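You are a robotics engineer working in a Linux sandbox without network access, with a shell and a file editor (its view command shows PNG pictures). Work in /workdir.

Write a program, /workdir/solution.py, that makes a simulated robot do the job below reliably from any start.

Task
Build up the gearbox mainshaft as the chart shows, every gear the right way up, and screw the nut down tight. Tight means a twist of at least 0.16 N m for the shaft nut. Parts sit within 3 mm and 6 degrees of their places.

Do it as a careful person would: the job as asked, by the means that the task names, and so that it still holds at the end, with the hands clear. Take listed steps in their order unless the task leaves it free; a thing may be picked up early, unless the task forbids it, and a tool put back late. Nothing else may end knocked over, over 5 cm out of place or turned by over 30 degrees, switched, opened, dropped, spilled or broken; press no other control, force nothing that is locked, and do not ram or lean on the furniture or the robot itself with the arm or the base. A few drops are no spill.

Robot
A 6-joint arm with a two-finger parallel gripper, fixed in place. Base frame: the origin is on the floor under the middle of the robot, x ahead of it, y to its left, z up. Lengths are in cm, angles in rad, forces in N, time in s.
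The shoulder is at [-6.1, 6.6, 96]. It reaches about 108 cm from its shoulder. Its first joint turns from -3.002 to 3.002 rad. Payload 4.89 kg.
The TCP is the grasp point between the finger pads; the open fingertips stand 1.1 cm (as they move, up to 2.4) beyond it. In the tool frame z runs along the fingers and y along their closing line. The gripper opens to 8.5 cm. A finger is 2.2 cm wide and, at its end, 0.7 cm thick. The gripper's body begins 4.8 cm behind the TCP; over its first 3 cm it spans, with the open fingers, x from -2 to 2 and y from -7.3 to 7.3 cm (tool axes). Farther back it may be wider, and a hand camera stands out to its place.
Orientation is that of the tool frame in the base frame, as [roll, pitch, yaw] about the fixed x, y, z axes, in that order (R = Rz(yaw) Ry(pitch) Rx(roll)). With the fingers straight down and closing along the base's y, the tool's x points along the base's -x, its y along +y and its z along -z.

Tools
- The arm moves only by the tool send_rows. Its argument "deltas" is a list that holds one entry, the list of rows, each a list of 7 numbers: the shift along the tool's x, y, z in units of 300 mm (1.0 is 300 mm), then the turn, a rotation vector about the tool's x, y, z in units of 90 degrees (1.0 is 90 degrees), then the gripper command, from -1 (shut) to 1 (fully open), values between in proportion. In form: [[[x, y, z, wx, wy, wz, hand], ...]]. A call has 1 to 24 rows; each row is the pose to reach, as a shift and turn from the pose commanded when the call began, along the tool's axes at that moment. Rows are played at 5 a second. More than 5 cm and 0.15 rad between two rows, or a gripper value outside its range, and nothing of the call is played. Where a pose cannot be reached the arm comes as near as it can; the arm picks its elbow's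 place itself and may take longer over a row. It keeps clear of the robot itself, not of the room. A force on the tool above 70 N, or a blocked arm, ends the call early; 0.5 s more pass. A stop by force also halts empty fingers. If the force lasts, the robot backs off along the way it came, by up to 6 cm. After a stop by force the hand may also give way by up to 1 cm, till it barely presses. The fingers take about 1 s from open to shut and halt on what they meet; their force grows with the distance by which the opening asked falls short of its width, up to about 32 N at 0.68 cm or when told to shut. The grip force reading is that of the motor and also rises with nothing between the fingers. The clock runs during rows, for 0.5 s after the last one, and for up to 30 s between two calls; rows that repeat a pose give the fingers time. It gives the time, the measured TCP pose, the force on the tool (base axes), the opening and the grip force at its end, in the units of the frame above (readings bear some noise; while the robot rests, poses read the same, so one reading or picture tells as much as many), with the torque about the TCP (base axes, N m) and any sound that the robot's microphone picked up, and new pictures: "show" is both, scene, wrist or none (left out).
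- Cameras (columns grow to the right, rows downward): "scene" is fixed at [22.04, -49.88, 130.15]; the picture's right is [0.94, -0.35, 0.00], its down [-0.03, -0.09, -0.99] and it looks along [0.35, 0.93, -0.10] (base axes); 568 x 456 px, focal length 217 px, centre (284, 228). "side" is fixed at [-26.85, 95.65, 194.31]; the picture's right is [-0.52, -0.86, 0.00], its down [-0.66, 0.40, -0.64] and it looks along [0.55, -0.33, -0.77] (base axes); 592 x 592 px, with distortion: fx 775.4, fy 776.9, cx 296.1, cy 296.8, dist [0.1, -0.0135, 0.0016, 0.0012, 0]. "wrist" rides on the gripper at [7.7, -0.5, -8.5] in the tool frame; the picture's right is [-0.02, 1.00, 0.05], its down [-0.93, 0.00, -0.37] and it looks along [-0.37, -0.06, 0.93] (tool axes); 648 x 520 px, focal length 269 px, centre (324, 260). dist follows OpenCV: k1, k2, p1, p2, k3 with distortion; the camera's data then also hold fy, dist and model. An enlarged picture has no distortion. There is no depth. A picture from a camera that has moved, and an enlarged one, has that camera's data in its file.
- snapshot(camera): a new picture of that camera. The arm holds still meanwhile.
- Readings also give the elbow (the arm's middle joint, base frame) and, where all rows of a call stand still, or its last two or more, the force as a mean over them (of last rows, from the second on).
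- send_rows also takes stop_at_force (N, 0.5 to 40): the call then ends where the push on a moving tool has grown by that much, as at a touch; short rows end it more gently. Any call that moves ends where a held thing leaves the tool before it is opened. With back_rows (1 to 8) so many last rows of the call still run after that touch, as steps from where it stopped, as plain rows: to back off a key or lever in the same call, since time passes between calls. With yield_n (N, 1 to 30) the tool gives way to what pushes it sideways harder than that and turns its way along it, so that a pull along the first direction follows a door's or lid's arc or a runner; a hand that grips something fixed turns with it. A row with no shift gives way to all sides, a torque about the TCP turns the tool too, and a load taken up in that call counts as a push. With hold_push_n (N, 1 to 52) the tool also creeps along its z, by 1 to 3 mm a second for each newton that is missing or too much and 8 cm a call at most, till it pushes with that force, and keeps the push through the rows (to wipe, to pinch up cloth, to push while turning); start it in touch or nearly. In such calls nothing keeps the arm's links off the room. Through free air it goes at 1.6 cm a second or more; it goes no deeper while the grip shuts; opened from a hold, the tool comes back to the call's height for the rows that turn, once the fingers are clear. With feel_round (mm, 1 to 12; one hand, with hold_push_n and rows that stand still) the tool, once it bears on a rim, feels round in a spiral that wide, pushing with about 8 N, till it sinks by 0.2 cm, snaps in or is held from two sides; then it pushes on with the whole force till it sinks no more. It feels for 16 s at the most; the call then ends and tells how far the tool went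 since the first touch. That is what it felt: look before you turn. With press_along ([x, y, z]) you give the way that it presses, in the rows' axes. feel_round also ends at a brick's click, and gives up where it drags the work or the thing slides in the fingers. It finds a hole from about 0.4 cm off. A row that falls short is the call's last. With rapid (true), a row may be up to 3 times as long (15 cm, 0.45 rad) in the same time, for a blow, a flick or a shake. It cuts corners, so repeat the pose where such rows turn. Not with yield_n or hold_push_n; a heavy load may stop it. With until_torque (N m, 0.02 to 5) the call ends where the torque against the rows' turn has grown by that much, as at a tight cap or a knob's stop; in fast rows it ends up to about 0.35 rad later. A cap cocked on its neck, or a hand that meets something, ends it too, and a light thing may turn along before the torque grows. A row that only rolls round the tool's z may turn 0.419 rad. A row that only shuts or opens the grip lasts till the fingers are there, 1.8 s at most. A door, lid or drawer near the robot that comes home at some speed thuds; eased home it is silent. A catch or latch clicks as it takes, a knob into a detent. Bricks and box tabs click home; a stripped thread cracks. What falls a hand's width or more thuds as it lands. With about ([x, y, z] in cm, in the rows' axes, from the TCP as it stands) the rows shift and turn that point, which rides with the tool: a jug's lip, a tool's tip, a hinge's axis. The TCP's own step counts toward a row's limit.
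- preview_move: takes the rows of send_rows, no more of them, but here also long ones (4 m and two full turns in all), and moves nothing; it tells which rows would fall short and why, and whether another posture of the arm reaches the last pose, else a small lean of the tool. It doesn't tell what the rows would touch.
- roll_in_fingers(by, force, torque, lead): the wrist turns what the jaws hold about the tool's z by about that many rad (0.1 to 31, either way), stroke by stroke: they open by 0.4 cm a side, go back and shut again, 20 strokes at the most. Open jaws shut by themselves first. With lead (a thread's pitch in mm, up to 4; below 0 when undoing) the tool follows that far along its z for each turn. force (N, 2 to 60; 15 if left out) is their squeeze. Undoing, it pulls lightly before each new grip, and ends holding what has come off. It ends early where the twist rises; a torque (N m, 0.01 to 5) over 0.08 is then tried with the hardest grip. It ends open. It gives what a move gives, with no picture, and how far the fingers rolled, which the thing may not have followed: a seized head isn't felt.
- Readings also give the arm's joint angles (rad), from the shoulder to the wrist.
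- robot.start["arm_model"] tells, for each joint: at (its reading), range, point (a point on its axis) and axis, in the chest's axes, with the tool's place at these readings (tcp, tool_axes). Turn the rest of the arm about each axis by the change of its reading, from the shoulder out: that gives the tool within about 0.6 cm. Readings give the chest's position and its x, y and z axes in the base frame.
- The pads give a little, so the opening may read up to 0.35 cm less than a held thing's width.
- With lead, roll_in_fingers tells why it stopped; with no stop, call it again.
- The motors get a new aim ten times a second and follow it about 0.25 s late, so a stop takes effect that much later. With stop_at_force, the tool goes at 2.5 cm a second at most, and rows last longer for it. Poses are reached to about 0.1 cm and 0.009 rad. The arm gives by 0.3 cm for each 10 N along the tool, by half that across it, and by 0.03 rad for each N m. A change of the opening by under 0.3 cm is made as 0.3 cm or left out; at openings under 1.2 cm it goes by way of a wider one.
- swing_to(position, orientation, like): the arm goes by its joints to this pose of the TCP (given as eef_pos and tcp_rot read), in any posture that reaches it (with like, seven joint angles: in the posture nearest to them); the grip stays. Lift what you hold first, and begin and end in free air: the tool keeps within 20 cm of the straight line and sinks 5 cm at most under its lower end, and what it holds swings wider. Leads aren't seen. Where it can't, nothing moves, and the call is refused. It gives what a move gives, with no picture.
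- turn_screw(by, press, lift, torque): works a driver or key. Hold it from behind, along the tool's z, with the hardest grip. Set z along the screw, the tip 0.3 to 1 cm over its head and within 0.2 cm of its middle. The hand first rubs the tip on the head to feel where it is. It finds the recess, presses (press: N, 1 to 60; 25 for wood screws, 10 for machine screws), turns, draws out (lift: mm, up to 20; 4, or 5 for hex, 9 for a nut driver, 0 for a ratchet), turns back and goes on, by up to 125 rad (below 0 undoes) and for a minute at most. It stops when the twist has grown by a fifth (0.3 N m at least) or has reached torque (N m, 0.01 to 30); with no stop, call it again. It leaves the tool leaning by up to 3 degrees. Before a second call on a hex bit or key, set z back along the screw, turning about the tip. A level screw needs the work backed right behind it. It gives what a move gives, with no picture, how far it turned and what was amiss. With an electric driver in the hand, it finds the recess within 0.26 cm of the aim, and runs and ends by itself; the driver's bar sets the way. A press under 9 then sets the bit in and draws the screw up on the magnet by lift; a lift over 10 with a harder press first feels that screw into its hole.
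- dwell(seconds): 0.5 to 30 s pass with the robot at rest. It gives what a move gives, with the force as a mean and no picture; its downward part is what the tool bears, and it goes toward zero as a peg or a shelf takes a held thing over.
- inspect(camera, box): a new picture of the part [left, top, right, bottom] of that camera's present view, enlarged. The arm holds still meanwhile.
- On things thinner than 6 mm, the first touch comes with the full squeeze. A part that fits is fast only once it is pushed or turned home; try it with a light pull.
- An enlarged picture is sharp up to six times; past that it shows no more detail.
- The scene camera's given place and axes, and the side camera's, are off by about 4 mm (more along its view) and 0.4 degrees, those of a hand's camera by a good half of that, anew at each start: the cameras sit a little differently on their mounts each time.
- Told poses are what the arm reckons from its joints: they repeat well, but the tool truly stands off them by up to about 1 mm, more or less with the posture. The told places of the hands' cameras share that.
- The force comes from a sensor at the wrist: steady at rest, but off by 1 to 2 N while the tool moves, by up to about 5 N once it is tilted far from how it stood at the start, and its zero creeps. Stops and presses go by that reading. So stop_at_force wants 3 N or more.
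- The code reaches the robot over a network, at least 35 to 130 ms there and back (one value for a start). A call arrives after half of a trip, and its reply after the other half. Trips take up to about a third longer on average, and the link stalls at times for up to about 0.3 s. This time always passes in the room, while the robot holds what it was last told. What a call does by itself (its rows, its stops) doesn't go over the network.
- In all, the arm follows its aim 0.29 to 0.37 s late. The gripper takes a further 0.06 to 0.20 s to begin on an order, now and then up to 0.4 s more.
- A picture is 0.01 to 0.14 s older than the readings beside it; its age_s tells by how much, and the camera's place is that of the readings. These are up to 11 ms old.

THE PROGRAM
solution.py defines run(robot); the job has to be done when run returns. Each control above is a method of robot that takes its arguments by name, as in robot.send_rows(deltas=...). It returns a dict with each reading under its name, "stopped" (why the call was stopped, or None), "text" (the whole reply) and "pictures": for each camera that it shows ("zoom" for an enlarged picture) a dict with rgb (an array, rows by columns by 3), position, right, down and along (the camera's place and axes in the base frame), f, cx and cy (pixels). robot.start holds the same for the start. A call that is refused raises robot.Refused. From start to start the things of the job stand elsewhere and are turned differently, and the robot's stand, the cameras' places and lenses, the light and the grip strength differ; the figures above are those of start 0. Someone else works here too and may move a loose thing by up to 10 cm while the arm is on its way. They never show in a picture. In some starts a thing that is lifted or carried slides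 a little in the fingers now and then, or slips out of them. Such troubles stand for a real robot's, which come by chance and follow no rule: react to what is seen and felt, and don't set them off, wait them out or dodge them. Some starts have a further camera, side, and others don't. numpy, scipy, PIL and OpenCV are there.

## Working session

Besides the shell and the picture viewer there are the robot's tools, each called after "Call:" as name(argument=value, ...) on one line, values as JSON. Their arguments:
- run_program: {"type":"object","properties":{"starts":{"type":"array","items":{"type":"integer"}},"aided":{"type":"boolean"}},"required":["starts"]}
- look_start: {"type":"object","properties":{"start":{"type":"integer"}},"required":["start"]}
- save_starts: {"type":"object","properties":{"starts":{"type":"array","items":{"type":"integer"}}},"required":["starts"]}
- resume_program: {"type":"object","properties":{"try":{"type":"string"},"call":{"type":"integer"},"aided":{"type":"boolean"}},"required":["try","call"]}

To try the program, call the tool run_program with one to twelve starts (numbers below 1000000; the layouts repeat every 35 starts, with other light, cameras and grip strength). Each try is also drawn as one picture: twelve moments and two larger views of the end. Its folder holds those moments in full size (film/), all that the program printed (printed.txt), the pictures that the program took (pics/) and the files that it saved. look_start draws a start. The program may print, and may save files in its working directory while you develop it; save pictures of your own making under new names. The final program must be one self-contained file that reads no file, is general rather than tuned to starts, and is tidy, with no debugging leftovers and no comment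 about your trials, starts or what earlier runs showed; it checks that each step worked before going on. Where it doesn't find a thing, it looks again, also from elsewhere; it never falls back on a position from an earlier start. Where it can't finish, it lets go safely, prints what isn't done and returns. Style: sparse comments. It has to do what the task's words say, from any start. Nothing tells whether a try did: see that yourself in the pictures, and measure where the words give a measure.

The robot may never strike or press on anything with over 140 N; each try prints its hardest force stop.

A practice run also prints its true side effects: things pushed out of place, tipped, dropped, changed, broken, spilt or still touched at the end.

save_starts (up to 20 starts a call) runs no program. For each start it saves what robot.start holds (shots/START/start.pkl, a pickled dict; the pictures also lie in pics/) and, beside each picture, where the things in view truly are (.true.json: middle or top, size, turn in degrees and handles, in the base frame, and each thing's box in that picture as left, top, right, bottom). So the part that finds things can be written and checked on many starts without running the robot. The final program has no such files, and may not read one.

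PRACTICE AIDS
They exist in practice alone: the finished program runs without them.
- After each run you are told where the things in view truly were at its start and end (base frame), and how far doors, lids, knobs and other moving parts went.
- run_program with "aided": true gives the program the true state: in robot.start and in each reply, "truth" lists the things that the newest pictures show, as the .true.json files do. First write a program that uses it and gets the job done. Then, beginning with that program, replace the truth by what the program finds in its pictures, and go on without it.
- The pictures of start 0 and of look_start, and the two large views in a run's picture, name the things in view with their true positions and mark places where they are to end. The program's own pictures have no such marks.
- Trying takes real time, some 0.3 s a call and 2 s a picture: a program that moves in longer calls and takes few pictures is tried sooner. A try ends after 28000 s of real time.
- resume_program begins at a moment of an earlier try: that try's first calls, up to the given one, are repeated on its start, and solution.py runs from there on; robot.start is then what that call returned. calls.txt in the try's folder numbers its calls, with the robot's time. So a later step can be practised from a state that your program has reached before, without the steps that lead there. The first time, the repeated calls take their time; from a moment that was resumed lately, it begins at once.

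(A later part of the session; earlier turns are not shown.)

View /workdir/runs/003_start0/film.png

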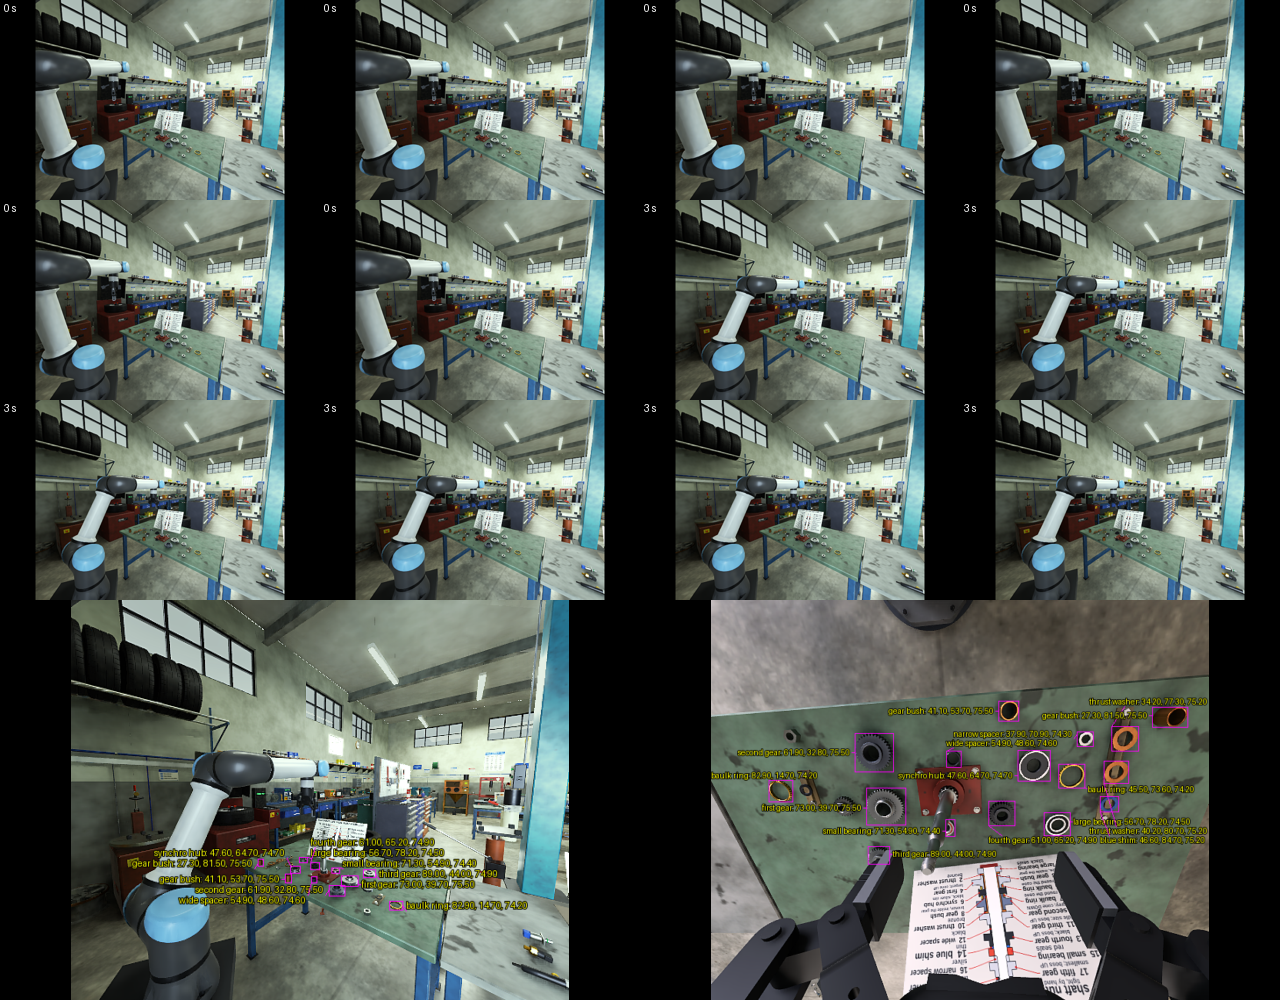

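View /workdir/runs/003_start0/pics/001_zoom.png

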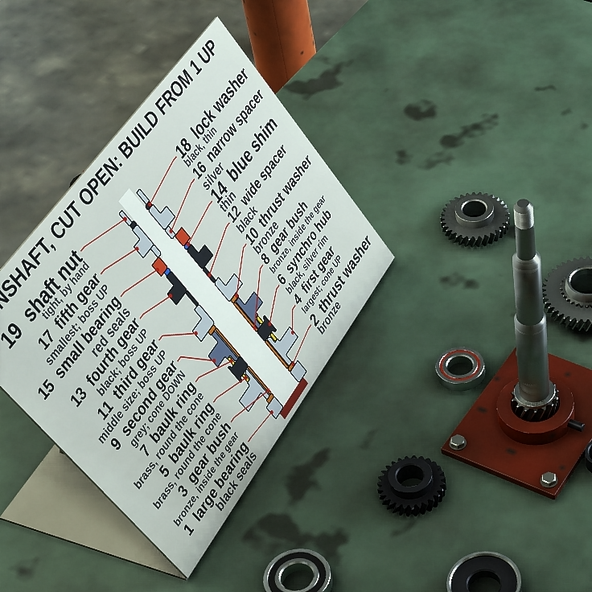

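View /workdir/runs/003_start0/pics/002_zoom.png

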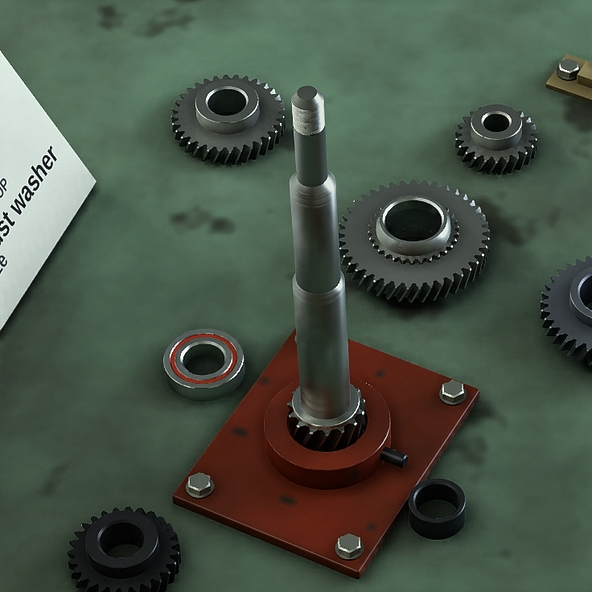

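View /workdir/runs/003_start0/pics/003_zoom.png

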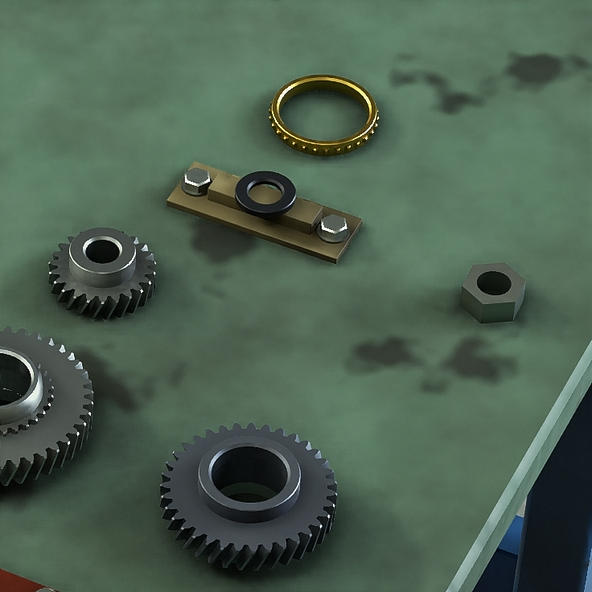

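View /workdir/runs/003_start0/pics/004_zoom.png

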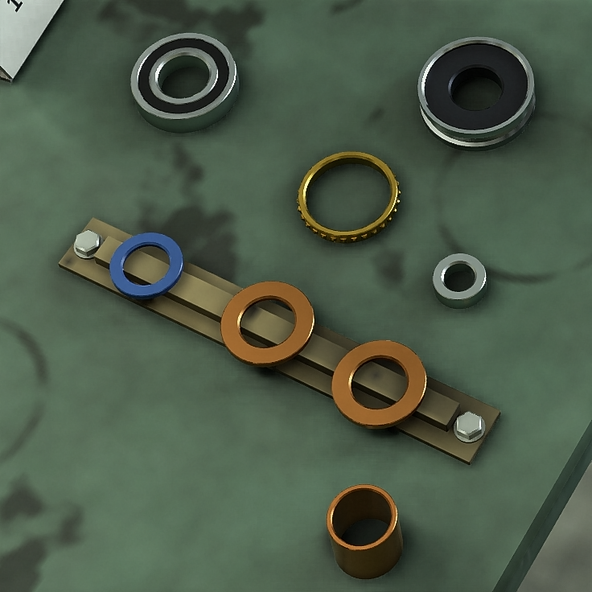

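View /workdir/runs/003_start0/pics/005_zoom.png

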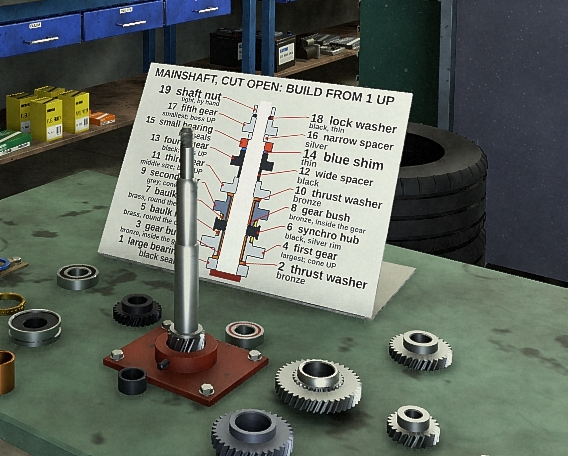

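View /workdir/runs/003_start0/pics/009_zoom.png

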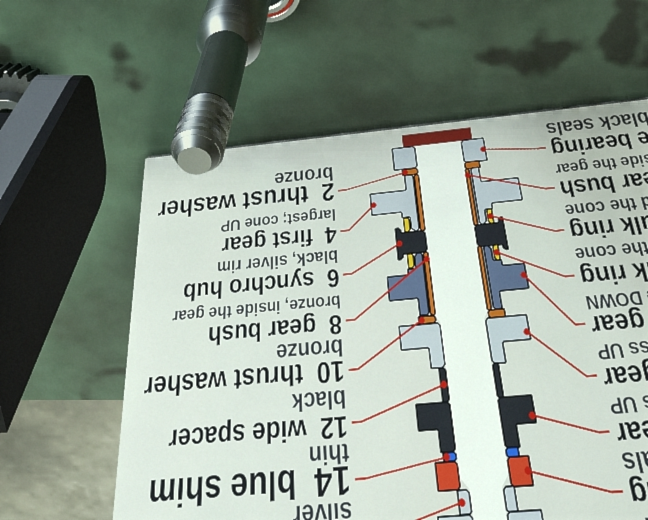

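```bash
cd /workdir; python3 -c "
import json,glob,pickle,numpy as np
names=set()
for s in range(35):
    T={}
    for f in glob.glob(f'shots/{s}/pics/*.true.json'):
        for t in json.load(open(f))['things']:
            T[(t['name'],tuple(t['centre']))]=t
    d=pickle.load(open(f'shots/{s}/start.pkl','rb'))
    am=d['arm_model']; sh=np.array(am['point'][1])+d['chest position']
    P=np.array([t['centre'] for t in T.values()])
    r=np.hypot(P[:,0]-6,P[:,1])
    for t in T.values(): names.add((t['name'],tuple(t['size'])))
    print(s,len(T),'z',min(t['foot_top_z'][0] for t in T.values()),'r',r.min().round(),r.max().round(),'mean',P.mean(0).round()[:2],'eef',d['eef_pos'],'chest',d['chest position'],am['point'][0],[(t['name'],t['tilt']) for t in T.values() if t['tilt']>0], list(d['pictures'])[2:])
print(sorted(names))
"
python3 -c "
from PIL import Image
for cam,(w,h) in (('wrist',(648,520)),('side',(592,592))):
  for k in range(3):
    M=Image.new('RGB',(4*480,3*int(480*h/w)))
    for i in range(12):
        s=k*12+i
        if s>34: break
        M.paste(Image.open(f'shots/{s}/pics/000_{cam}.png').resize((480,int(480*h/w))),((i%4)*480,(i//4)*int(480*h/w)))
    M.save(f'pics/m_{cam}{k}.png')
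"
```

```text
0 16 z 73.8 r 64.0 94.0 mean [54. 60.] eef [13.5, 41.52, 122.97] chest [-0.0, 0.01, 96.01] [6.0, 0.0, 0.0] [] ['side']
1 16 z 74.0 r 48.0 92.0 mean [71. 10.] eef [50.52, 16.19, 122.29] chest [0.01, 0.0, 95.99] [6.0, 0.0, 0.0] [] ['side']
2 16 z 73.5 r 60.0 103.0 mean [56. 58.] eef [53.86, 27.66, 114.8] chest [-0.02, -0.01, 96.01] [6.0, 0.0, 0.0] [] ['side']
3 16 z 73.7 r 51.0 95.0 mean [35. 61.] eef [25.16, 48.22, 116.74] chest [0.01, 0.0, 95.99] [6.0, 0.0, 0.0] [('blue shim', 5)] ['side']
4 16 z 74.7 r 60.0 98.0 mean [44. 64.] eef [43.66, 18.56, 118.71] chest [0.0, 0.01, 96.0] [6.0, 0.0, 0.0] [] ['side']
5 16 z 73.9 r 53.0 100.0 mean [44. 63.] eef [11.46, 41.83, 124.46] chest [-0.01, -0.0, 96.01] [6.0, 0.0, 0.0] [] ['side']
6 16 z 74.3 r 52.0 93.0 mean [64. 38.] eef [50.73, 2.8, 124.54] chest [0.0, -0.02, 96.0] [6.0, 0.0, 0.0] [] ['side']
7 16 z 73.8 r 48.0 99.0 mean [44. 56.] eef [36.47, 33.9, 122.45] chest [0.0, -0.02, 95.98] [6.0, 0.0, 0.0] [] ['side']
8 16 z 74.6 r 56.0 90.0 mean [37. 62.] eef [28.11, 36.72, 122.21] chest [-0.0, -0.0, 96.0] [6.0, 0.0, 0.0] [] ['side']
9 16 z 74.0 r 34.0 101.0 mean [69. -2.] eef [55.47, 7.94, 119.54] chest [-0.0, 0.01, 96.01] [6.0, 0.0, 0.0] [] ['side']
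10 16 z 73.9 r 46.0 95.0 mean [36. 63.] eef [1.22, 53.56, 118.14] chest [0.01, -0.01, 96.02] [6.0, 0.0, 0.0] [] ['side']
11 16 z 74.7 r 56.0 98.0 mean [45. 63.] eef [16.04, 42.8, 120.23] chest [-0.02, 0.0, 95.99] [6.0, 0.0, 0.0] [] ['side']
12 16 z 74.5 r 56.0 92.0 mean [50. 54.] eef [45.49, 15.97, 121.46] chest [0.01, 0.0, 95.98] [6.0, 0.0, 0.0] [] ['side']
13 16 z 74.9 r 56.0 99.0 mean [63. 48.] eef [46.75, 8.32, 123.72] chest [-0.0, 0.0, 96.0] [6.0, 0.0, 0.0] [] ['side']
14 16 z 73.8 r 45.0 82.0 mean [49. 44.] eef [31.88, 35.1, 124.77] chest [-0.01, -0.0, 96.0] [6.0, 0.0, 0.0] [('blue shim', 2)] ['side']
15 16 z 74.3 r 56.0 94.0 mean [11. 71.] eef [-13.58, 45.47, 123.31] chest [0.01, -0.01, 96.01] [6.0, 0.0, 0.0] [] ['side']
16 16 z 74.9 r 54.0 94.0 mean [ 60. -43.] eef [45.24, -16.89, 125.62] chest [0.02, -0.01, 96.02] [6.0, 0.0, 0.0] [('blue shim', 6)] ['side']
17 16 z 73.7 r 53.0 88.0 mean [40. 60.] eef [50.01, 29.09, 116.71] chest [0.02, -0.0, 96.01] [6.0, 0.0, 0.0] [] ['side']
18 16 z 74.6 r 43.0 89.0 mean [53. 43.] eef [23.04, 41.43, 122.03] chest [-0.0, 0.01, 95.97] [6.0, 0.0, 0.0] [] ['side']
19 16 z 73.4 r 54.0 94.0 mean [32. 67.] eef [43.37, 35.82, 120.71] chest [0.02, -0.01, 95.99] [6.0, 0.0, 0.0] [] ['side']
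20 16 z 73.8 r 44.0 83.0 mean [26. 58.] eef [55.06, 10.51, 120.56] chest [0.01, 0.01, 96.01] [6.0, 0.0, 0.0] [] ['side']
21 16 z 74.5 r 56.0 92.0 mean [56. 49.] eef [19.0, 43.43, 124.94] chest [-0.01, 0.01, 96.0] [6.0, 0.0, 0.0] [] ['side']
22 16 z 74.5 r 53.0 98.0 mean [57. 50.] eef [9.99, 46.87, 118.1] chest [0.01, 0.0, 96.0] [6.0, 0.0, 0.0] [] ['side']
23 16 z 73.6 r 45.0 89.0 mean [30. 62.] eef [43.39, 21.35, 119.99] chest [0.0, 0.02, 95.98] [6.0, 0.0, 0.0] [] ['side']
24 16 z 74.7 r 45.0 98.0 mean [24. 61.] eef [44.3, 13.36, 115.02] chest [-0.01, 0.02, 95.99] [6.0, 0.0, 0.0] [] ['side']
25 16 z 74.7 r 55.0 97.0 mean [63. 45.] eef [40.05, 34.81, 116.11] chest [-0.01, -0.01, 96.01] [6.0, 0.0, 0.0] [] ['side']
26 16 z 75.0 r 53.0 91.0 mean [ 70. -30.] eef [53.84, -15.64, 117.69] chest [0.02, 0.0, 95.99] [6.0, 0.0, 0.0] [] ['side']
27 16 z 73.7 r 60.0 100.0 mean [74. 33.] eef [25.9, 36.08, 120.32] chest [-0.0, -0.01, 96.0] [6.0, 0.0, 0.0] [] ['side']
28 16 z 73.4 r 43.0 81.0 mean [44. 44.] eef [14.53, 52.54, 117.12] chest [-0.01, -0.01, 96.01] [6.0, 0.0, 0.0] [] ['side']
29 16 z 74.3 r 48.0 91.0 mean [25. 63.] eef [-12.64, 45.73, 123.66] chest [-0.0, 0.0, 96.02] [6.0, 0.0, 0.0] [] ['side']
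30 16 z 74.2 r 42.0 84.0 mean [35. 53.] eef [27.18, 38.87, 123.93] chest [-0.0, -0.0, 95.97] [6.0, 0.0, 0.0] [] ['side']
31 16 z 74.2 r 59.0 91.0 mean [52. 55.] eef [52.97, 18.04, 120.92] chest [-0.01, -0.0, 96.01] [6.0, 0.0, 0.0] [] ['side']
32 16 z 73.1 r 56.0 94.0 mean [ 63. -40.] eef [45.87, -12.09, 123.0] chest [0.02, 0.0, 95.97] [6.0, 0.0, 0.0] [] ['side']
33 16 z 73.0 r 50.0 87.0 mean [19. 65.] eef [42.88, 20.09, 122.82] chest [-0.0, 0.01, 95.99] [6.0, 0.0, 0.0] [] ['side']
34 16 z 73.7 r 54.0 98.0 mean [39. 66.] eef [15.97, 47.21, 113.92] chest [0.0, 0.0, 95.97] [6.0, 0.0, 0.0] [] ['side']
[('baulk ring', (5.3, 5.3, 0.8)), ('blue shim', (3.8, 3.8, 0.4)), ('first gear', (9.1, 9.1, 3.4)), ('fourth gear', (6.1, 6.1, 2.2)), ('gear bush', (3.4, 3.4, 3.4)), ('large bearing', (5.8, 5.8, 1.4)), ('narrow spacer', (2.8, 2.8, 1.0)), ('second gear', (7.9, 7.9, 3.4)), ('small bearing', (4.7, 4.7, 1.2)), ('synchro hub', (6.4, 6.4, 1.8)), ('third gear', (7.1, 7.1, 2.2)), ('thrust washer', (4.8, 4.8, 0.4)), ('wide spacer', (3.2, 3.2, 1.6))]
```

View /workdir/pics/m_wrist0.png

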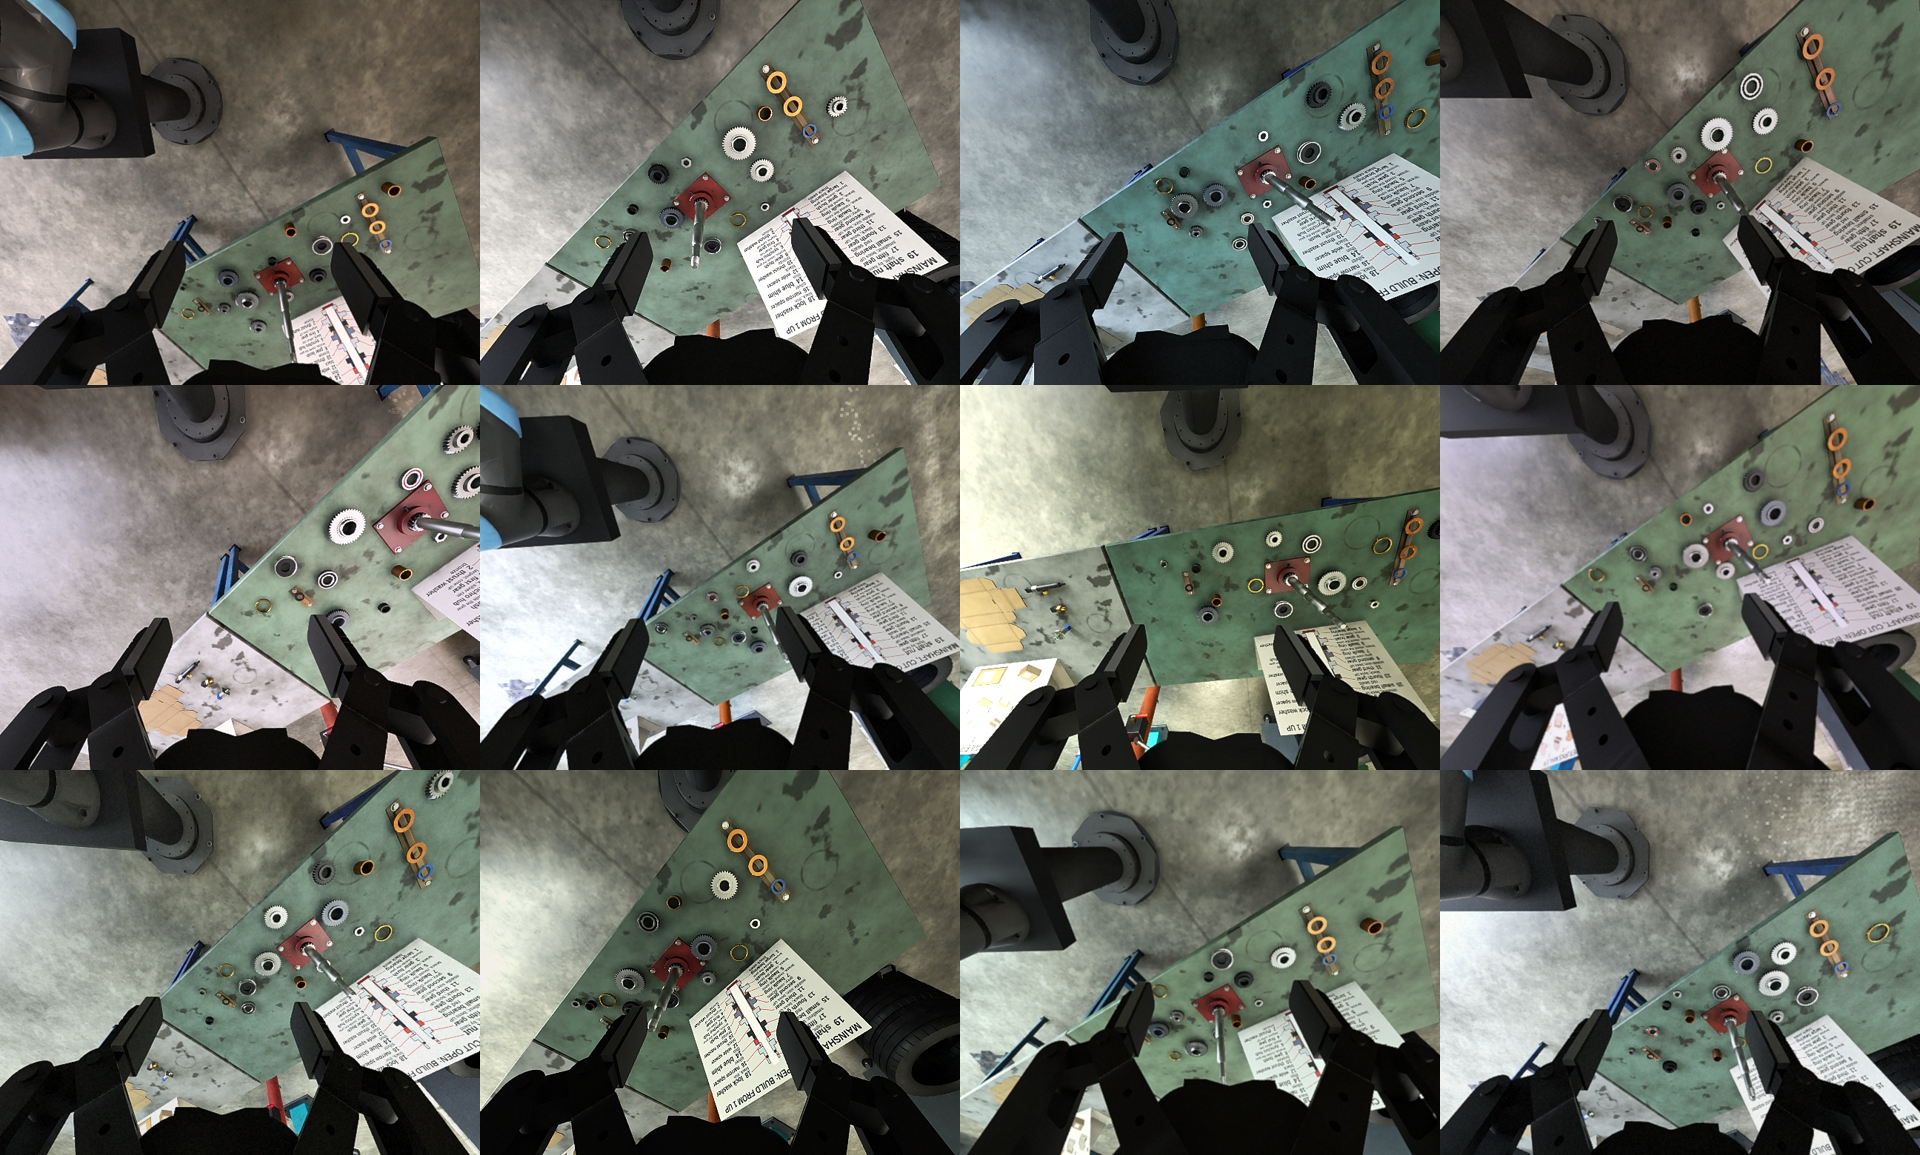

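View /workdir/pics/m_side0.png

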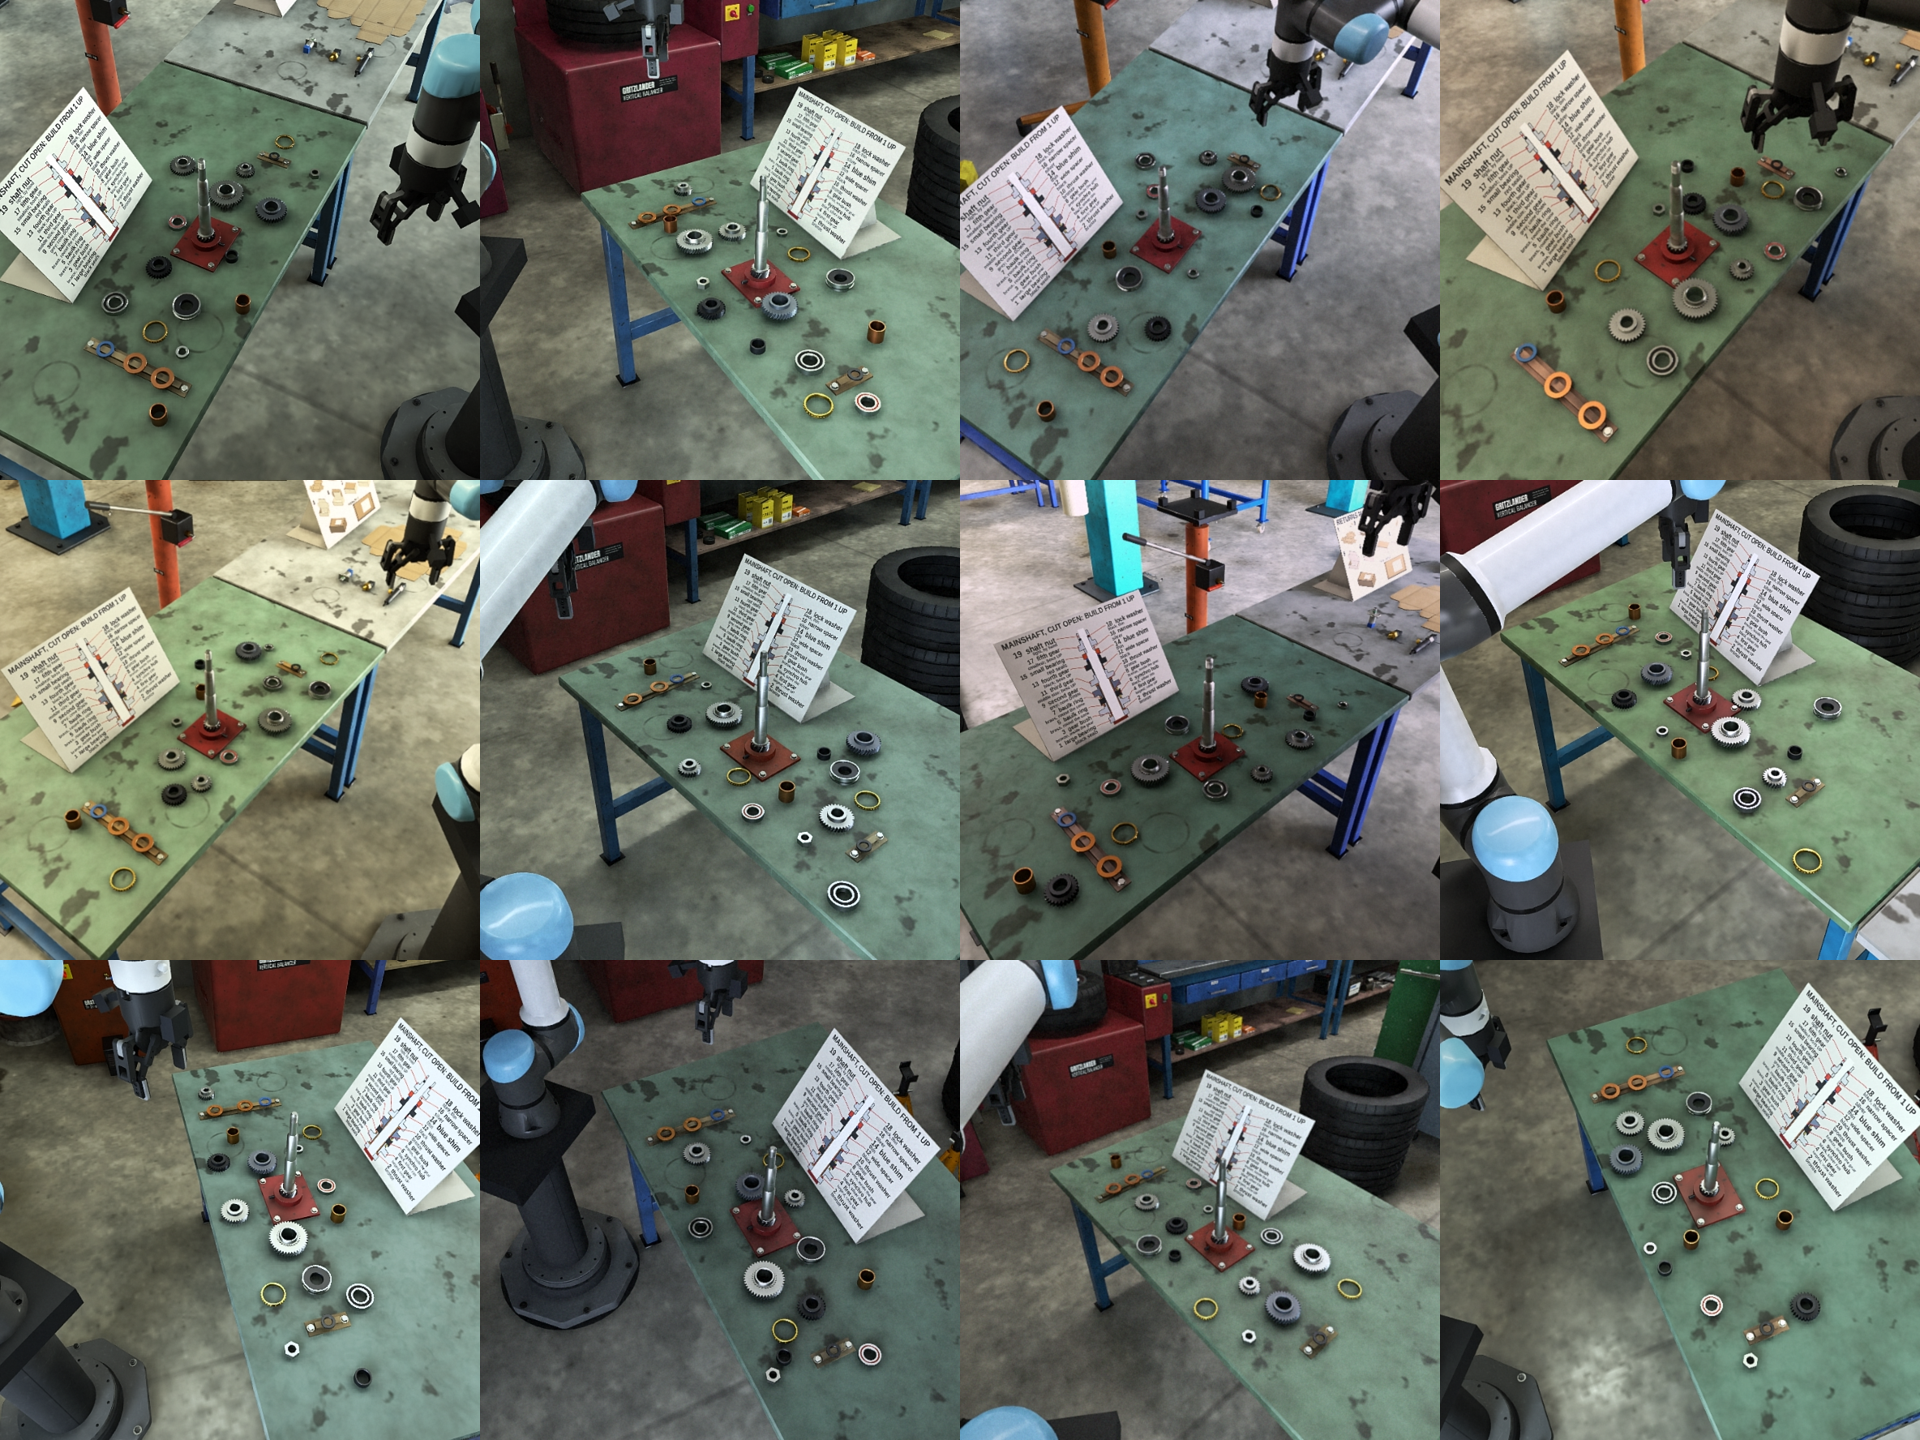

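```bash
mkdir -p /workdir/dev; cd /workdir; cat > dev/base.py <<'EOF'
import numpy as np, pickle, cv2
from scipy.spatial.transform import Rotation as Rot

def Rm(rpy): return Rot.from_euler('xyz', rpy).as_matrix()
def Rz(a): return Rot.from_euler('z', a).as_matrix()
def Ry(a): return Rot.from_euler('y', a).as_matrix()
def tool(az, tilt=0.0, flip=False):
    """fingers lean by tilt toward azimuth az; camera below/behind unless flip"""
    R = Rz(az) @ Ry(-tilt) @ np.diag([-1., 1, -1])
    return R @ Rz(np.pi) if flip else R

class Arm:
    def __init__(s, robot):
        s.r = robot; s.take(robot.start); s.hand = 1.0
        s.cp, s.cR = s.p.copy(), s.R.copy()
    def take(s, r):
        if 'eef_pos' in r:
            s.last = r; s.p = np.array(r['eef_pos'], float); s.R = Rm(r['tcp_rot'])
            s.F = np.array(r['contact_force']); s.w = r['gripper_width']; s.q = np.array(r['joint angles'])
        if 'truth' in r: s.truth = r['truth']
        return r
    def swing(s, p, R, like=None):
        kw = {} if like is None else dict(like=list(map(float, like)))
        r = s.take(s.r.swing_to(position=list(map(float, p)), orientation=list(map(float, Rot.from_matrix(R).as_euler('xyz'))), **kw))
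        s.cp, s.cR = np.array(p, float), R.copy()
        return r
    def go(s, p=None, R=None, hand=None, step=4.0, rstep=0.14, hold=0, **kw):
        p = s.cp if p is None else np.array(p, float); R = s.cR if R is None else R
        if hand is not None: s.hand = hand
        p0, R0 = s.cp.copy(), s.cR.copy()
        rv = Rot.from_matrix(R0.T @ R).as_rotvec()
        n = max(1, int(np.ceil(max(np.linalg.norm(p - p0) / step, np.linalg.norm(rv) / rstep))))
        way = [(p0 + (p - p0) * k / n, R0 @ Rot.from_rotvec(rv * k / n).as_matrix()) for k in range(1, n + 1)] + [(p, R)] * hold
        while way:
            part, way = way[:24], way[24:]
            rows = [list(map(float, np.r_[s.cR.T @ (a - s.cp) / 30, Rot.from_matrix(s.cR.T @ B).as_rotvec() / (np.pi / 2), s.hand])) for a, B in part]
            r = s.take(s.r.send_rows(deltas=[rows], **kw))
            if r['stopped']:
                s.cp, s.cR = s.p.copy(), s.R.copy()
                break
            s.cp, s.cR = part[-1]
        return r
    def say(s, tag=''):
        r = s.last
        print(tag, '| p', s.p, 'err', (s.p - s.cp).round(2), 'rerr', Rot.from_matrix(s.R @ s.cR.T).as_rotvec().round(4), 'F', s.F, 'T', r['wrist_torque'], 'w', s.w, 'g', r['grasp_force'], 'q', s.q, 'stop', r['stopped'], [l for l in r['text'].split('\n') if l.split(':')[0] not in ('clock','eef_pos','tcp_rot','contact_force','wrist_torque','gripper_width','grasp_force','joint angles','elbow','chest position','chest axes')])
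    def cam(s, name):
        return s.r.snapshot(camera=name)['pictures'][name]
    def zoom_at(s, name, c, P, half):
        u, v = proj(c, P)
        H, W = c['rgb'].shape[:2]
        d = (np.array(P) - c['position']) @ c['along']
        h = half / d * c['f']; w = h * W / H
        u = np.clip(u, w, W - w); v = np.clip(v, h, H - h)
        return s.take(s.r.inspect(camera=name, box=[int(u - w), int(v - h), int(u + w), int(v + h)]))['pictures']['zoom']

def proj(c, P):
    d = np.asarray(P, float) - c['position']
    z = d @ c['along']
    return c['cx'] + c['f'] * (d @ c['right']) / z, c['cy'] + c['f'] * (d @ c['down']) / z
def ray(c, u, v):
    return np.multiply.outer((np.asarray(u) - c['cx']) / c['f'], c['right']) + np.multiply.outer((np.asarray(v) - c['cy']) / c['f'], c['down']) + np.array(c['along'])
def onz(c, u, v, z):
    d = ray(c, u, v)
    return np.array(c['position']) + d * ((z - c['position'][2]) / d[..., 2])[..., None]
EOF
cat > dev/u.py <<'EOF'
import json, numpy as np, cv2, sys
sys.path.insert(0,'/workdir/dev')
from base import *
def load(path):
    path=path.replace('.png','').replace('.json','')
    c=json.load(open(path+'.json'))
    for k in ('position','right','down','along'): c[k]=np.array(c[k])
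    c['rgb']=cv2.imread(path+'.png')[...,::-1].copy()
    return c
def tri(obs):
    A=np.zeros((3,3));b=np.zeros(3)
    for c,u,v in obs:
        d=ray(c,u,v);d/=np.linalg.norm(d);M=np.eye(3)-np.outer(d,d);A+=M;b+=M@c['position']
    return np.linalg.solve(A,b)
def montage(files,out,cols=3,scale=1.0):
    ims=[cv2.imread(f) if isinstance(f,str) else f for f in files]
    ims=[cv2.resize(i,None,fx=scale,fy=scale,interpolation=cv2.INTER_AREA) for i in ims]
    h=max(i.shape[0] for i in ims);w=max(i.shape[1] for i in ims)
    M=np.zeros((h*((len(ims)+cols-1)//cols),w*cols,3),np.uint8)
    for k,i in enumerate(ims):
        M[k//cols*h:k//cols*h+i.shape[0],k%cols*w:k%cols*w+i.shape[1]]=i
        if isinstance(files[k],str): cv2.putText(M,files[k].split('/')[-1][:-4],(k%cols*w+3,k//cols*h+14),0,0.5,(0,255,255),1)
    cv2.imwrite(out,M)
if __name__=='__main__':
    montage(sys.argv[4:],sys.argv[1],int(sys.argv[2]),float(sys.argv[3]))
EOF
python3 -c "
import sys; sys.path.insert(0,'dev')
from u import *
a=load('runs/003_start0/pics/002_zoom');b=load('runs/003_start0/pics/009_zoom');c=load('runs/003_start0/pics/005_zoom')
print(tri([(a,307,92),(b,195,158)]),tri([(c,187,127),(b,195,158)]))
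print(onz(a,327,420,76))
"
```

```text
[ 62.58161609  51.49640496 101.45497359] [ 62.3619804   51.4882152  101.32753932]
[62.87852481 51.48676285 76.        ]
```

```bash
cd /workdir; cat dev/base.py > solution.py; cat >> solution.py <<'EOF'

def run(robot):
    A = Arm(robot)
    S = np.array([62.5, 51.5, 101.4]); az = np.arctan2(51.5, 56.5) - 0.17
    def camto(P, dist, az, tilt, flip=False):
        R = tool(az, tilt, flip)
        look = R @ np.array([-0.37, -0.06, 0.93])
        return np.array(P) - look * dist - R @ np.array([7.7, -0.5, -8.5]), R
    p, R = camto([62.5, 51.5, 90], 32, az, np.radians(25))
    print(p)
    A.swing(p + [0,0,6], R); A.say('swing')
    A.go(p, R, hold=3); A.say('go')
    for k in range(3):
        A.take(robot.dwell(seconds=0.5)); A.say('dwell')
    c = A.cam('wrist')
    for z in (99, 94, 89, 84, 79):
        A.zoom_at('wrist', c, [62.5, 51.5, z], 3.0)
    print([t['name'] for t in A.truth])
    side = A.cam('side'); scene = A.cam('scene')
    # gripper seen from its side
    d = np.array(side['along']); a2 = np.arctan2(d[1], d[0])
    for yaw, hand in ((a2 + np.pi/2, 1), (a2 + np.pi/2, -0.2), (a2 + 0.3, -0.2)):
        A.go([45, 45, 105], tool(yaw, 0), hand=hand, hold=5); A.say('pose')
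        A.zoom_at('side', side, A.p + [0, 0, 8], 15)
        A.zoom_at('scene', scene, A.p + [0, 0, 8], 15)
    for P in ([76, 28, 75], [71, 16, 75]):
        p, R = camto(P, 20, 0.2, np.radians(-21))
        A.go(A.cp*[1,1,0]+[0,0,110], hand=1); A.go(p*[1,1,0]+[0,0,110], R); A.go(p, R, hold=3, show='wrist'); A.say('look')
        print(A.truth)
EOF
```

```text
(no output)
```

Call:
run_program(starts=[0], aided=true)

```text
start 0: the program ran to its end; ended at 31 s after 28 calls; force stops 0; side effects: none; picture: runs/004_start0/film.png
truly, at the start (base frame, cm): large bearing middle [56.7, 78.2, 74.5], turned 152.0 degrees; thrust washer middle [34.2, 77.3, 75.2], turned -57.0 degrees; gear bush middle [27.3, 81.5, 75.5], turned 81.0 degrees; first gear middle [73.0, 39.7, 75.5], turned 160.0 degrees; baulk ring middle [45.5, 73.6, 74.2], turned 172.0 degrees; synchro hub middle [47.6, 64.7, 74.7], turned 61.0 degrees; baulk ring middle [82.9, 14.7, 74.2], turned -127.0 degrees; gear bush middle [41.1, 53.7, 75.5], turned 118.0 degrees; second gear middle [61.9, 32.8, 75.5], turned -18.0 degrees; thrust washer middle [40.2, 80.7, 75.2], turned -58.0 degrees; third gear middle [89.0, 44.0, 74.9], turned -29.0 degrees; wide spacer middle [54.9, 48.6, 74.6], turned -105.0 degrees; fourth gear middle [61.0, 65.2, 74.9], turned 138.0 degrees; blue shim middle [46.6, 84.7, 75.2], turned -58.0 degrees; small bearing middle [71.3, 54.9, 74.4], turned 164.0 degrees; narrow spacer middle [37.9, 70.9, 74.3], turned -58.0 degrees
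truly, at the end (base frame, cm): large bearing middle [56.7, 78.2, 74.5], turned 152.0 degrees; thrust washer middle [34.2, 77.3, 75.2], turned -57.0 degrees; gear bush middle [27.3, 81.5, 75.5], turned 81.0 degrees; first gear middle [73.0, 39.7, 75.5], turned 160.0 degrees; baulk ring middle [45.5, 73.6, 74.2], turned 172.0 degrees; synchro hub middle [47.6, 64.7, 74.7], turned 61.0 degrees; baulk ring middle [82.9, 14.7, 74.2], turned -127.0 degrees; gear bush middle [41.1, 53.7, 75.5], turned 118.0 degrees; second gear middle [61.9, 32.8, 75.5], turned -18.0 degrees; thrust washer middle [40.2, 80.7, 75.2], turned -58.0 degrees; third gear middle [89.0, 44.0, 74.9], turned -29.0 degrees; wide spacer middle [54.9, 48.6, 74.6], turned -105.0 degrees; fourth gear middle [61.0, 65.2, 74.9], turned 138.0 degrees; blue shim middle [46.6, 84.7, 75.2], turned -58.0 degrees; small bearing middle [71.3, 54.9, 74.4], turned 164.0 degrees; narrow spacer middle [37.9, 70.9, 74.3], turned -58.0 degrees
size': [2.8, 2.8, 1.0], 'yaw': -58.0, 'tilt': 0, 'foot_top_z': [73.8, 74.8]}]
look | p [69.19 21.29 83.98] err [-5.29  2.85 -0.34] rerr [ 0.0028 -0.068  -0.0766] F [ 0.9 -0.6 -0.3] T [0.09, 0.13, -0.02] w 8.51 g 0.0 q [0.126 0.721 0.    1.325 1.747 1.578 0.003] stop None ['mean force: [1.14, -0.46, -0.75]', "joints allow a turn about the tool's z of: [2.967, -2.967]"]
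[{'name': 'large bearing', 'centre': [56.7, 78.2, 74.5], 'size': [5.8, 5.8, 1.4], 'yaw': 152.0, 'tilt': 0, 'foot_top_z': [73.8, 75.2]}, {'name': 'thrust washer', 'centre': [34.2, 77.3, 75.2], 'size': [4.8, 4.8, 0.4], 'yaw': -57.0, 'tilt': 0, 'foot_top_z': [75.0, 75.4]}, {'name': 'gear bush', 'centre': [27.3, 81.5, 75.5], 'size': [3.4, 3.4, 3.4], 'yaw': 81.0, 'tilt': 0, 'foot_top_z': [73.8, 77.2]}, {'name': 'first gear', 'centre': [73.0, 39.7, 75.5], 'size': [9.1, 9.1, 3.4], 'yaw': 160.0, 'tilt': 0, 'foot_top_z': [73.8, 77.2]}, {'name': 'baulk ring', 'centre': [45.5, 73.6, 74.2], 'size': [5.3, 5.3, 0.8], 'yaw': 172.0, 'tilt': 0, 'foot_top_z': [73.8, 74.6]}, {'name': 'synchro hub', 'centre': [47.6, 64.7, 74.7], 'size': [6.4, 6.4, 1.8], 'yaw': 61.0, 'tilt': 0, 'foot_top_z': [73.8, 75.6]}, {'name': 'baulk ring', 'centre': [82.9, 14.7, 74.2], 'size': [5.3, 5.3, 0.8], 'yaw': -127.0, 'tilt': 0, 'foot_top_z': [73.8, 74.6]}, {'name': 'gear bush', 'centre': [41.1, 53.7, 75.5], 'size': [3.4, 3.4, 3.4], 'yaw': 118.0, 'tilt': 0, 'foot_top_z': [73.8, 77.2]}, {'name': 'second gear', 'centre': [61.9, 32.8, 75.5], 'size': [7.9, 7.9, 3.4], 'yaw': -18.0, 'tilt': 0, 'foot_top_z': [73.8, 77.2]}, {'name': 'thrust washer', 'centre': [40.2, 80.7, 75.2], 'size': [4.8, 4.8, 0.4], 'yaw': -58.0, 'tilt': 0, 'foot_top_z': [75.0, 75.4]}, {'name': 'third gear', 'centre': [89.0, 44.0, 74.9], 'size': [7.1, 7.1, 2.2], 'yaw': -29.0, 'tilt': 0, 'foot_top_z': [73.8, 76.0]}, {'name': 'wide spacer', 'centre': [54.9, 48.6, 74.6], 'size': [3.2, 3.2, 1.6], 'yaw': -105.0, 'tilt': 0, 'foot_top_z': [73.8, 75.4]}, {'name': 'fourth gear', 'centre': [61.0, 65.2, 74.9], 'size': [6.1, 6.1, 2.2], 'yaw': 138.0, 'tilt': 0, 'foot_top_z': [73.8, 76.0]}, {'name': 'blue shim', 'centre': [46.6, 84.7, 75.2], 'size': [3.8, 3.8, 0.4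], 'yaw': -58.0, 'tilt': 0, 'foot_top_z': [75.0, 75.4]}, {'name': 'small bearing', 'centre': [71.3, 54.9, 74.4], 'size': [4.7, 4.7, 1.2], 'yaw': 164.0, 'tilt': 0, 'foot_top_z': [73.8, 75.0]}, {'name': 'narrow spacer', 'centre': [37.9, 70.9, 74.3], 'size': [2.8, 2.8, 1.0], 'yaw': -58.0, 'tilt': 0, 'foot_top_z': [73.8, 74.8]}]
```

```bash
cd /workdir; R=runs/004_start0; cut -c1-330 $R/printed.txt; ls $R/pics/*.png; python3 dev/u.py pics/m.png 3 1 $R/pics/00[6-9]*.png $R/pics/01[01]*.png;  python3 dev/u.py pics/m2.png 4 0.8 $R/pics/01[5-9]*.png $R/pics/02*.png
```

```text
[ 50.46663682  46.67452681 107.51846395]
swing | p [ 50.53  46.65 113.52] err [ 0.06 -0.02  0.  ] rerr [0.0009 0.0046 0.003 ] F [-1.4  0.4  0.9] T [-0.09, -0.14, -0.05] w 8.51 g 0.0 q [0.604 0.126 0.    1.621 2.178 1.581 0.03 ] stop None []
go | p [ 50.44  46.7  107.54] err [-0.03  0.03  0.02] rerr [0.002  0.0029 0.003 ] F [-1.5  0.4  1.2] T [-0.09, -0.13, -0.04] w 8.51 g 0.0 q [0.606 0.161 0.    1.74  2.335 1.583 0.031] stop None ['mean force: [-1.32, 0.25, 1.02]', "joints allow a turn about the tool's z of: [2.967, -2.967]"]
dwell | p [ 50.44  46.7  107.54] err [-0.03  0.03  0.02] rerr [0.002  0.0029 0.003 ] F [-1.4  0.2  1.2] T [-0.06, -0.12, -0.03] w 8.51 g 0.1 q [0.606 0.161 0.    1.74  2.335 1.583 0.031] stop None ['mean force: [-1.37, 0.16, 1.33]']
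dwell | p [ 50.44  46.7  107.54] err [-0.03  0.03  0.02] rerr [0.002  0.0029 0.003 ] F [-1.5  0.3  1.3] T [-0.06, -0.14, -0.04] w 8.51 g 0.1 q [0.606 0.161 0.    1.74  2.334 1.583 0.031] stop None ['mean force: [-1.38, 0.15, 1.34]']
dwell | p [ 50.44  46.7  107.54] err [-0.03  0.03  0.02] rerr [0.002  0.0029 0.003 ] F [-1.4  0.1  1.3] T [-0.05, -0.11, -0.03] w 8.51 g 0.0 q [0.606 0.161 0.    1.74  2.335 1.583 0.031] stop None ['mean force: [-1.43, 0.14, 1.32]']
['large bearing', 'thrust washer', 'gear bush', 'first gear', 'baulk ring', 'synchro hub', 'baulk ring', 'gear bush', 'second gear', 'thrust washer', 'third gear', 'wide spacer', 'fourth gear', 'blue shim', 'small bearing', 'narrow spacer']
pose | p [ 45.    44.98 105.01] err [ 0.   -0.02  0.01] rerr [ 0.0019  0.0031 -0.0048] F [ 0.4 -0.3 -0.2] T [0.05, 0.05, 0.01] w 8.51 g 0.0 q [ 0.628  0.23   0.     1.55   1.778  1.567 -0.396] stop None ['mean force: [-0.07, -0.25, -0.16]', "joints allow a turn about the tool's z of: [3.316, -2.618]"]
pose | p [ 45.    44.98 105.02] err [ 0.   -0.02  0.02] rerr [0.0019 0.0031 0.0002] F [ 0.4  0.  -0.5] T [0.01, 0.07, 0.0] w 3.38 g 0.1 q [ 0.628  0.23   0.     1.55   1.778  1.567 -0.401] stop None ['mean force: [0.24, -0.06, -0.36]', "joints allow a turn about the tool's z of: [3.316, -2.618]"]
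pose | p [ 44.99  44.99 105.01] err [-0.01 -0.01  0.01] rerr [-0.0011 -0.0018 -0.0012] F [ 0.  -0.3  0.2] T [0.07, -0.02, 0.0] w 3.38 g 0.1 q [0.63  0.229 0.    1.552 1.782 1.571 0.873] stop None ['mean force: [-0.07, -0.13, 0.14]', "joints allow a turn about the tool's z of: [2.094, -3.84]"]
look | p [75.03 32.91 84.33] err [-4.45  2.47  0.01] rerr [ 0.0029 -0.069  -0.0766] F [ 1.  -0.6 -0.6] T [0.08, 0.15, -0.02] w 8.51 g 0.2 q [0.258 0.958 0.    0.871 1.532 1.539 0.131] stop None ['mean force: [0.87, -0.39, -0.97]', "joints allow a turn about the tool's z of: [2.793, -3.142]"]
[{'name': 'large bearing', 'centre': [56.7, 78.2, 74.5], 'size': [5.8, 5.8, 1.4], 'yaw': 152.0, 'tilt': 0, 'foot_top_z': [73.8, 75.2]}, {'name': 'thrust washer', 'centre': [34.2, 77.3, 75.2], 'size': [4.8, 4.8, 0.4], 'yaw': -57.0, 'tilt': 0, 'foot_top_z': [75.0, 75.4]}, {'name': 'gear bush', 'centre': [27.3, 81.5, 75.5], 'size':
look | p [69.19 21.29 83.98] err [-5.29  2.85 -0.34] rerr [ 0.0028 -0.068  -0.0766] F [ 0.9 -0.6 -0.3] T [0.09, 0.13, -0.02] w 8.51 g 0.0 q [0.126 0.721 0.    1.325 1.747 1.578 0.003] stop None ['mean force: [1.14, -0.46, -0.75]', "joints allow a turn about the tool's z of: [2.967, -2.967]"]
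[{'name': 'large bearing', 'centre': [56.7, 78.2, 74.5], 'size': [5.8, 5.8, 1.4], 'yaw': 152.0, 'tilt': 0, 'foot_top_z': [73.8, 75.2]}, {'name': 'thrust washer', 'centre': [34.2, 77.3, 75.2], 'size': [4.8, 4.8, 0.4], 'yaw': -57.0, 'tilt': 0, 'foot_top_z': [75.0, 75.4]}, {'name': 'gear bush', 'centre': [27.3, 81.5, 75.5], 'size':
runs/004_start0/pics/000_scene.png
runs/004_start0/pics/000_side.png
runs/004_start0/pics/000_wrist.png
runs/004_start0/pics/007_wrist.png
runs/004_start0/pics/008_zoom.png
runs/004_start0/pics/009_zoom.png
runs/004_start0/pics/010_zoom.png
runs/004_start0/pics/011_zoom.png
runs/004_start0/pics/012_zoom.png
runs/004_start0/pics/013_side.png
runs/004_start0/pics/014_scene.png
runs/004_start0/pics/016_zoom.png
runs/004_start0/pics/017_zoom.png
runs/004_start0/pics/020_zoom.png
runs/004_start0/pics/021_zoom.png
runs/004_start0/pics/023_zoom.png
runs/004_start0/pics/024_zoom.png
runs/004_start0/pics/028_wrist.png
runs/004_start0/pics/032_wrist.png
```

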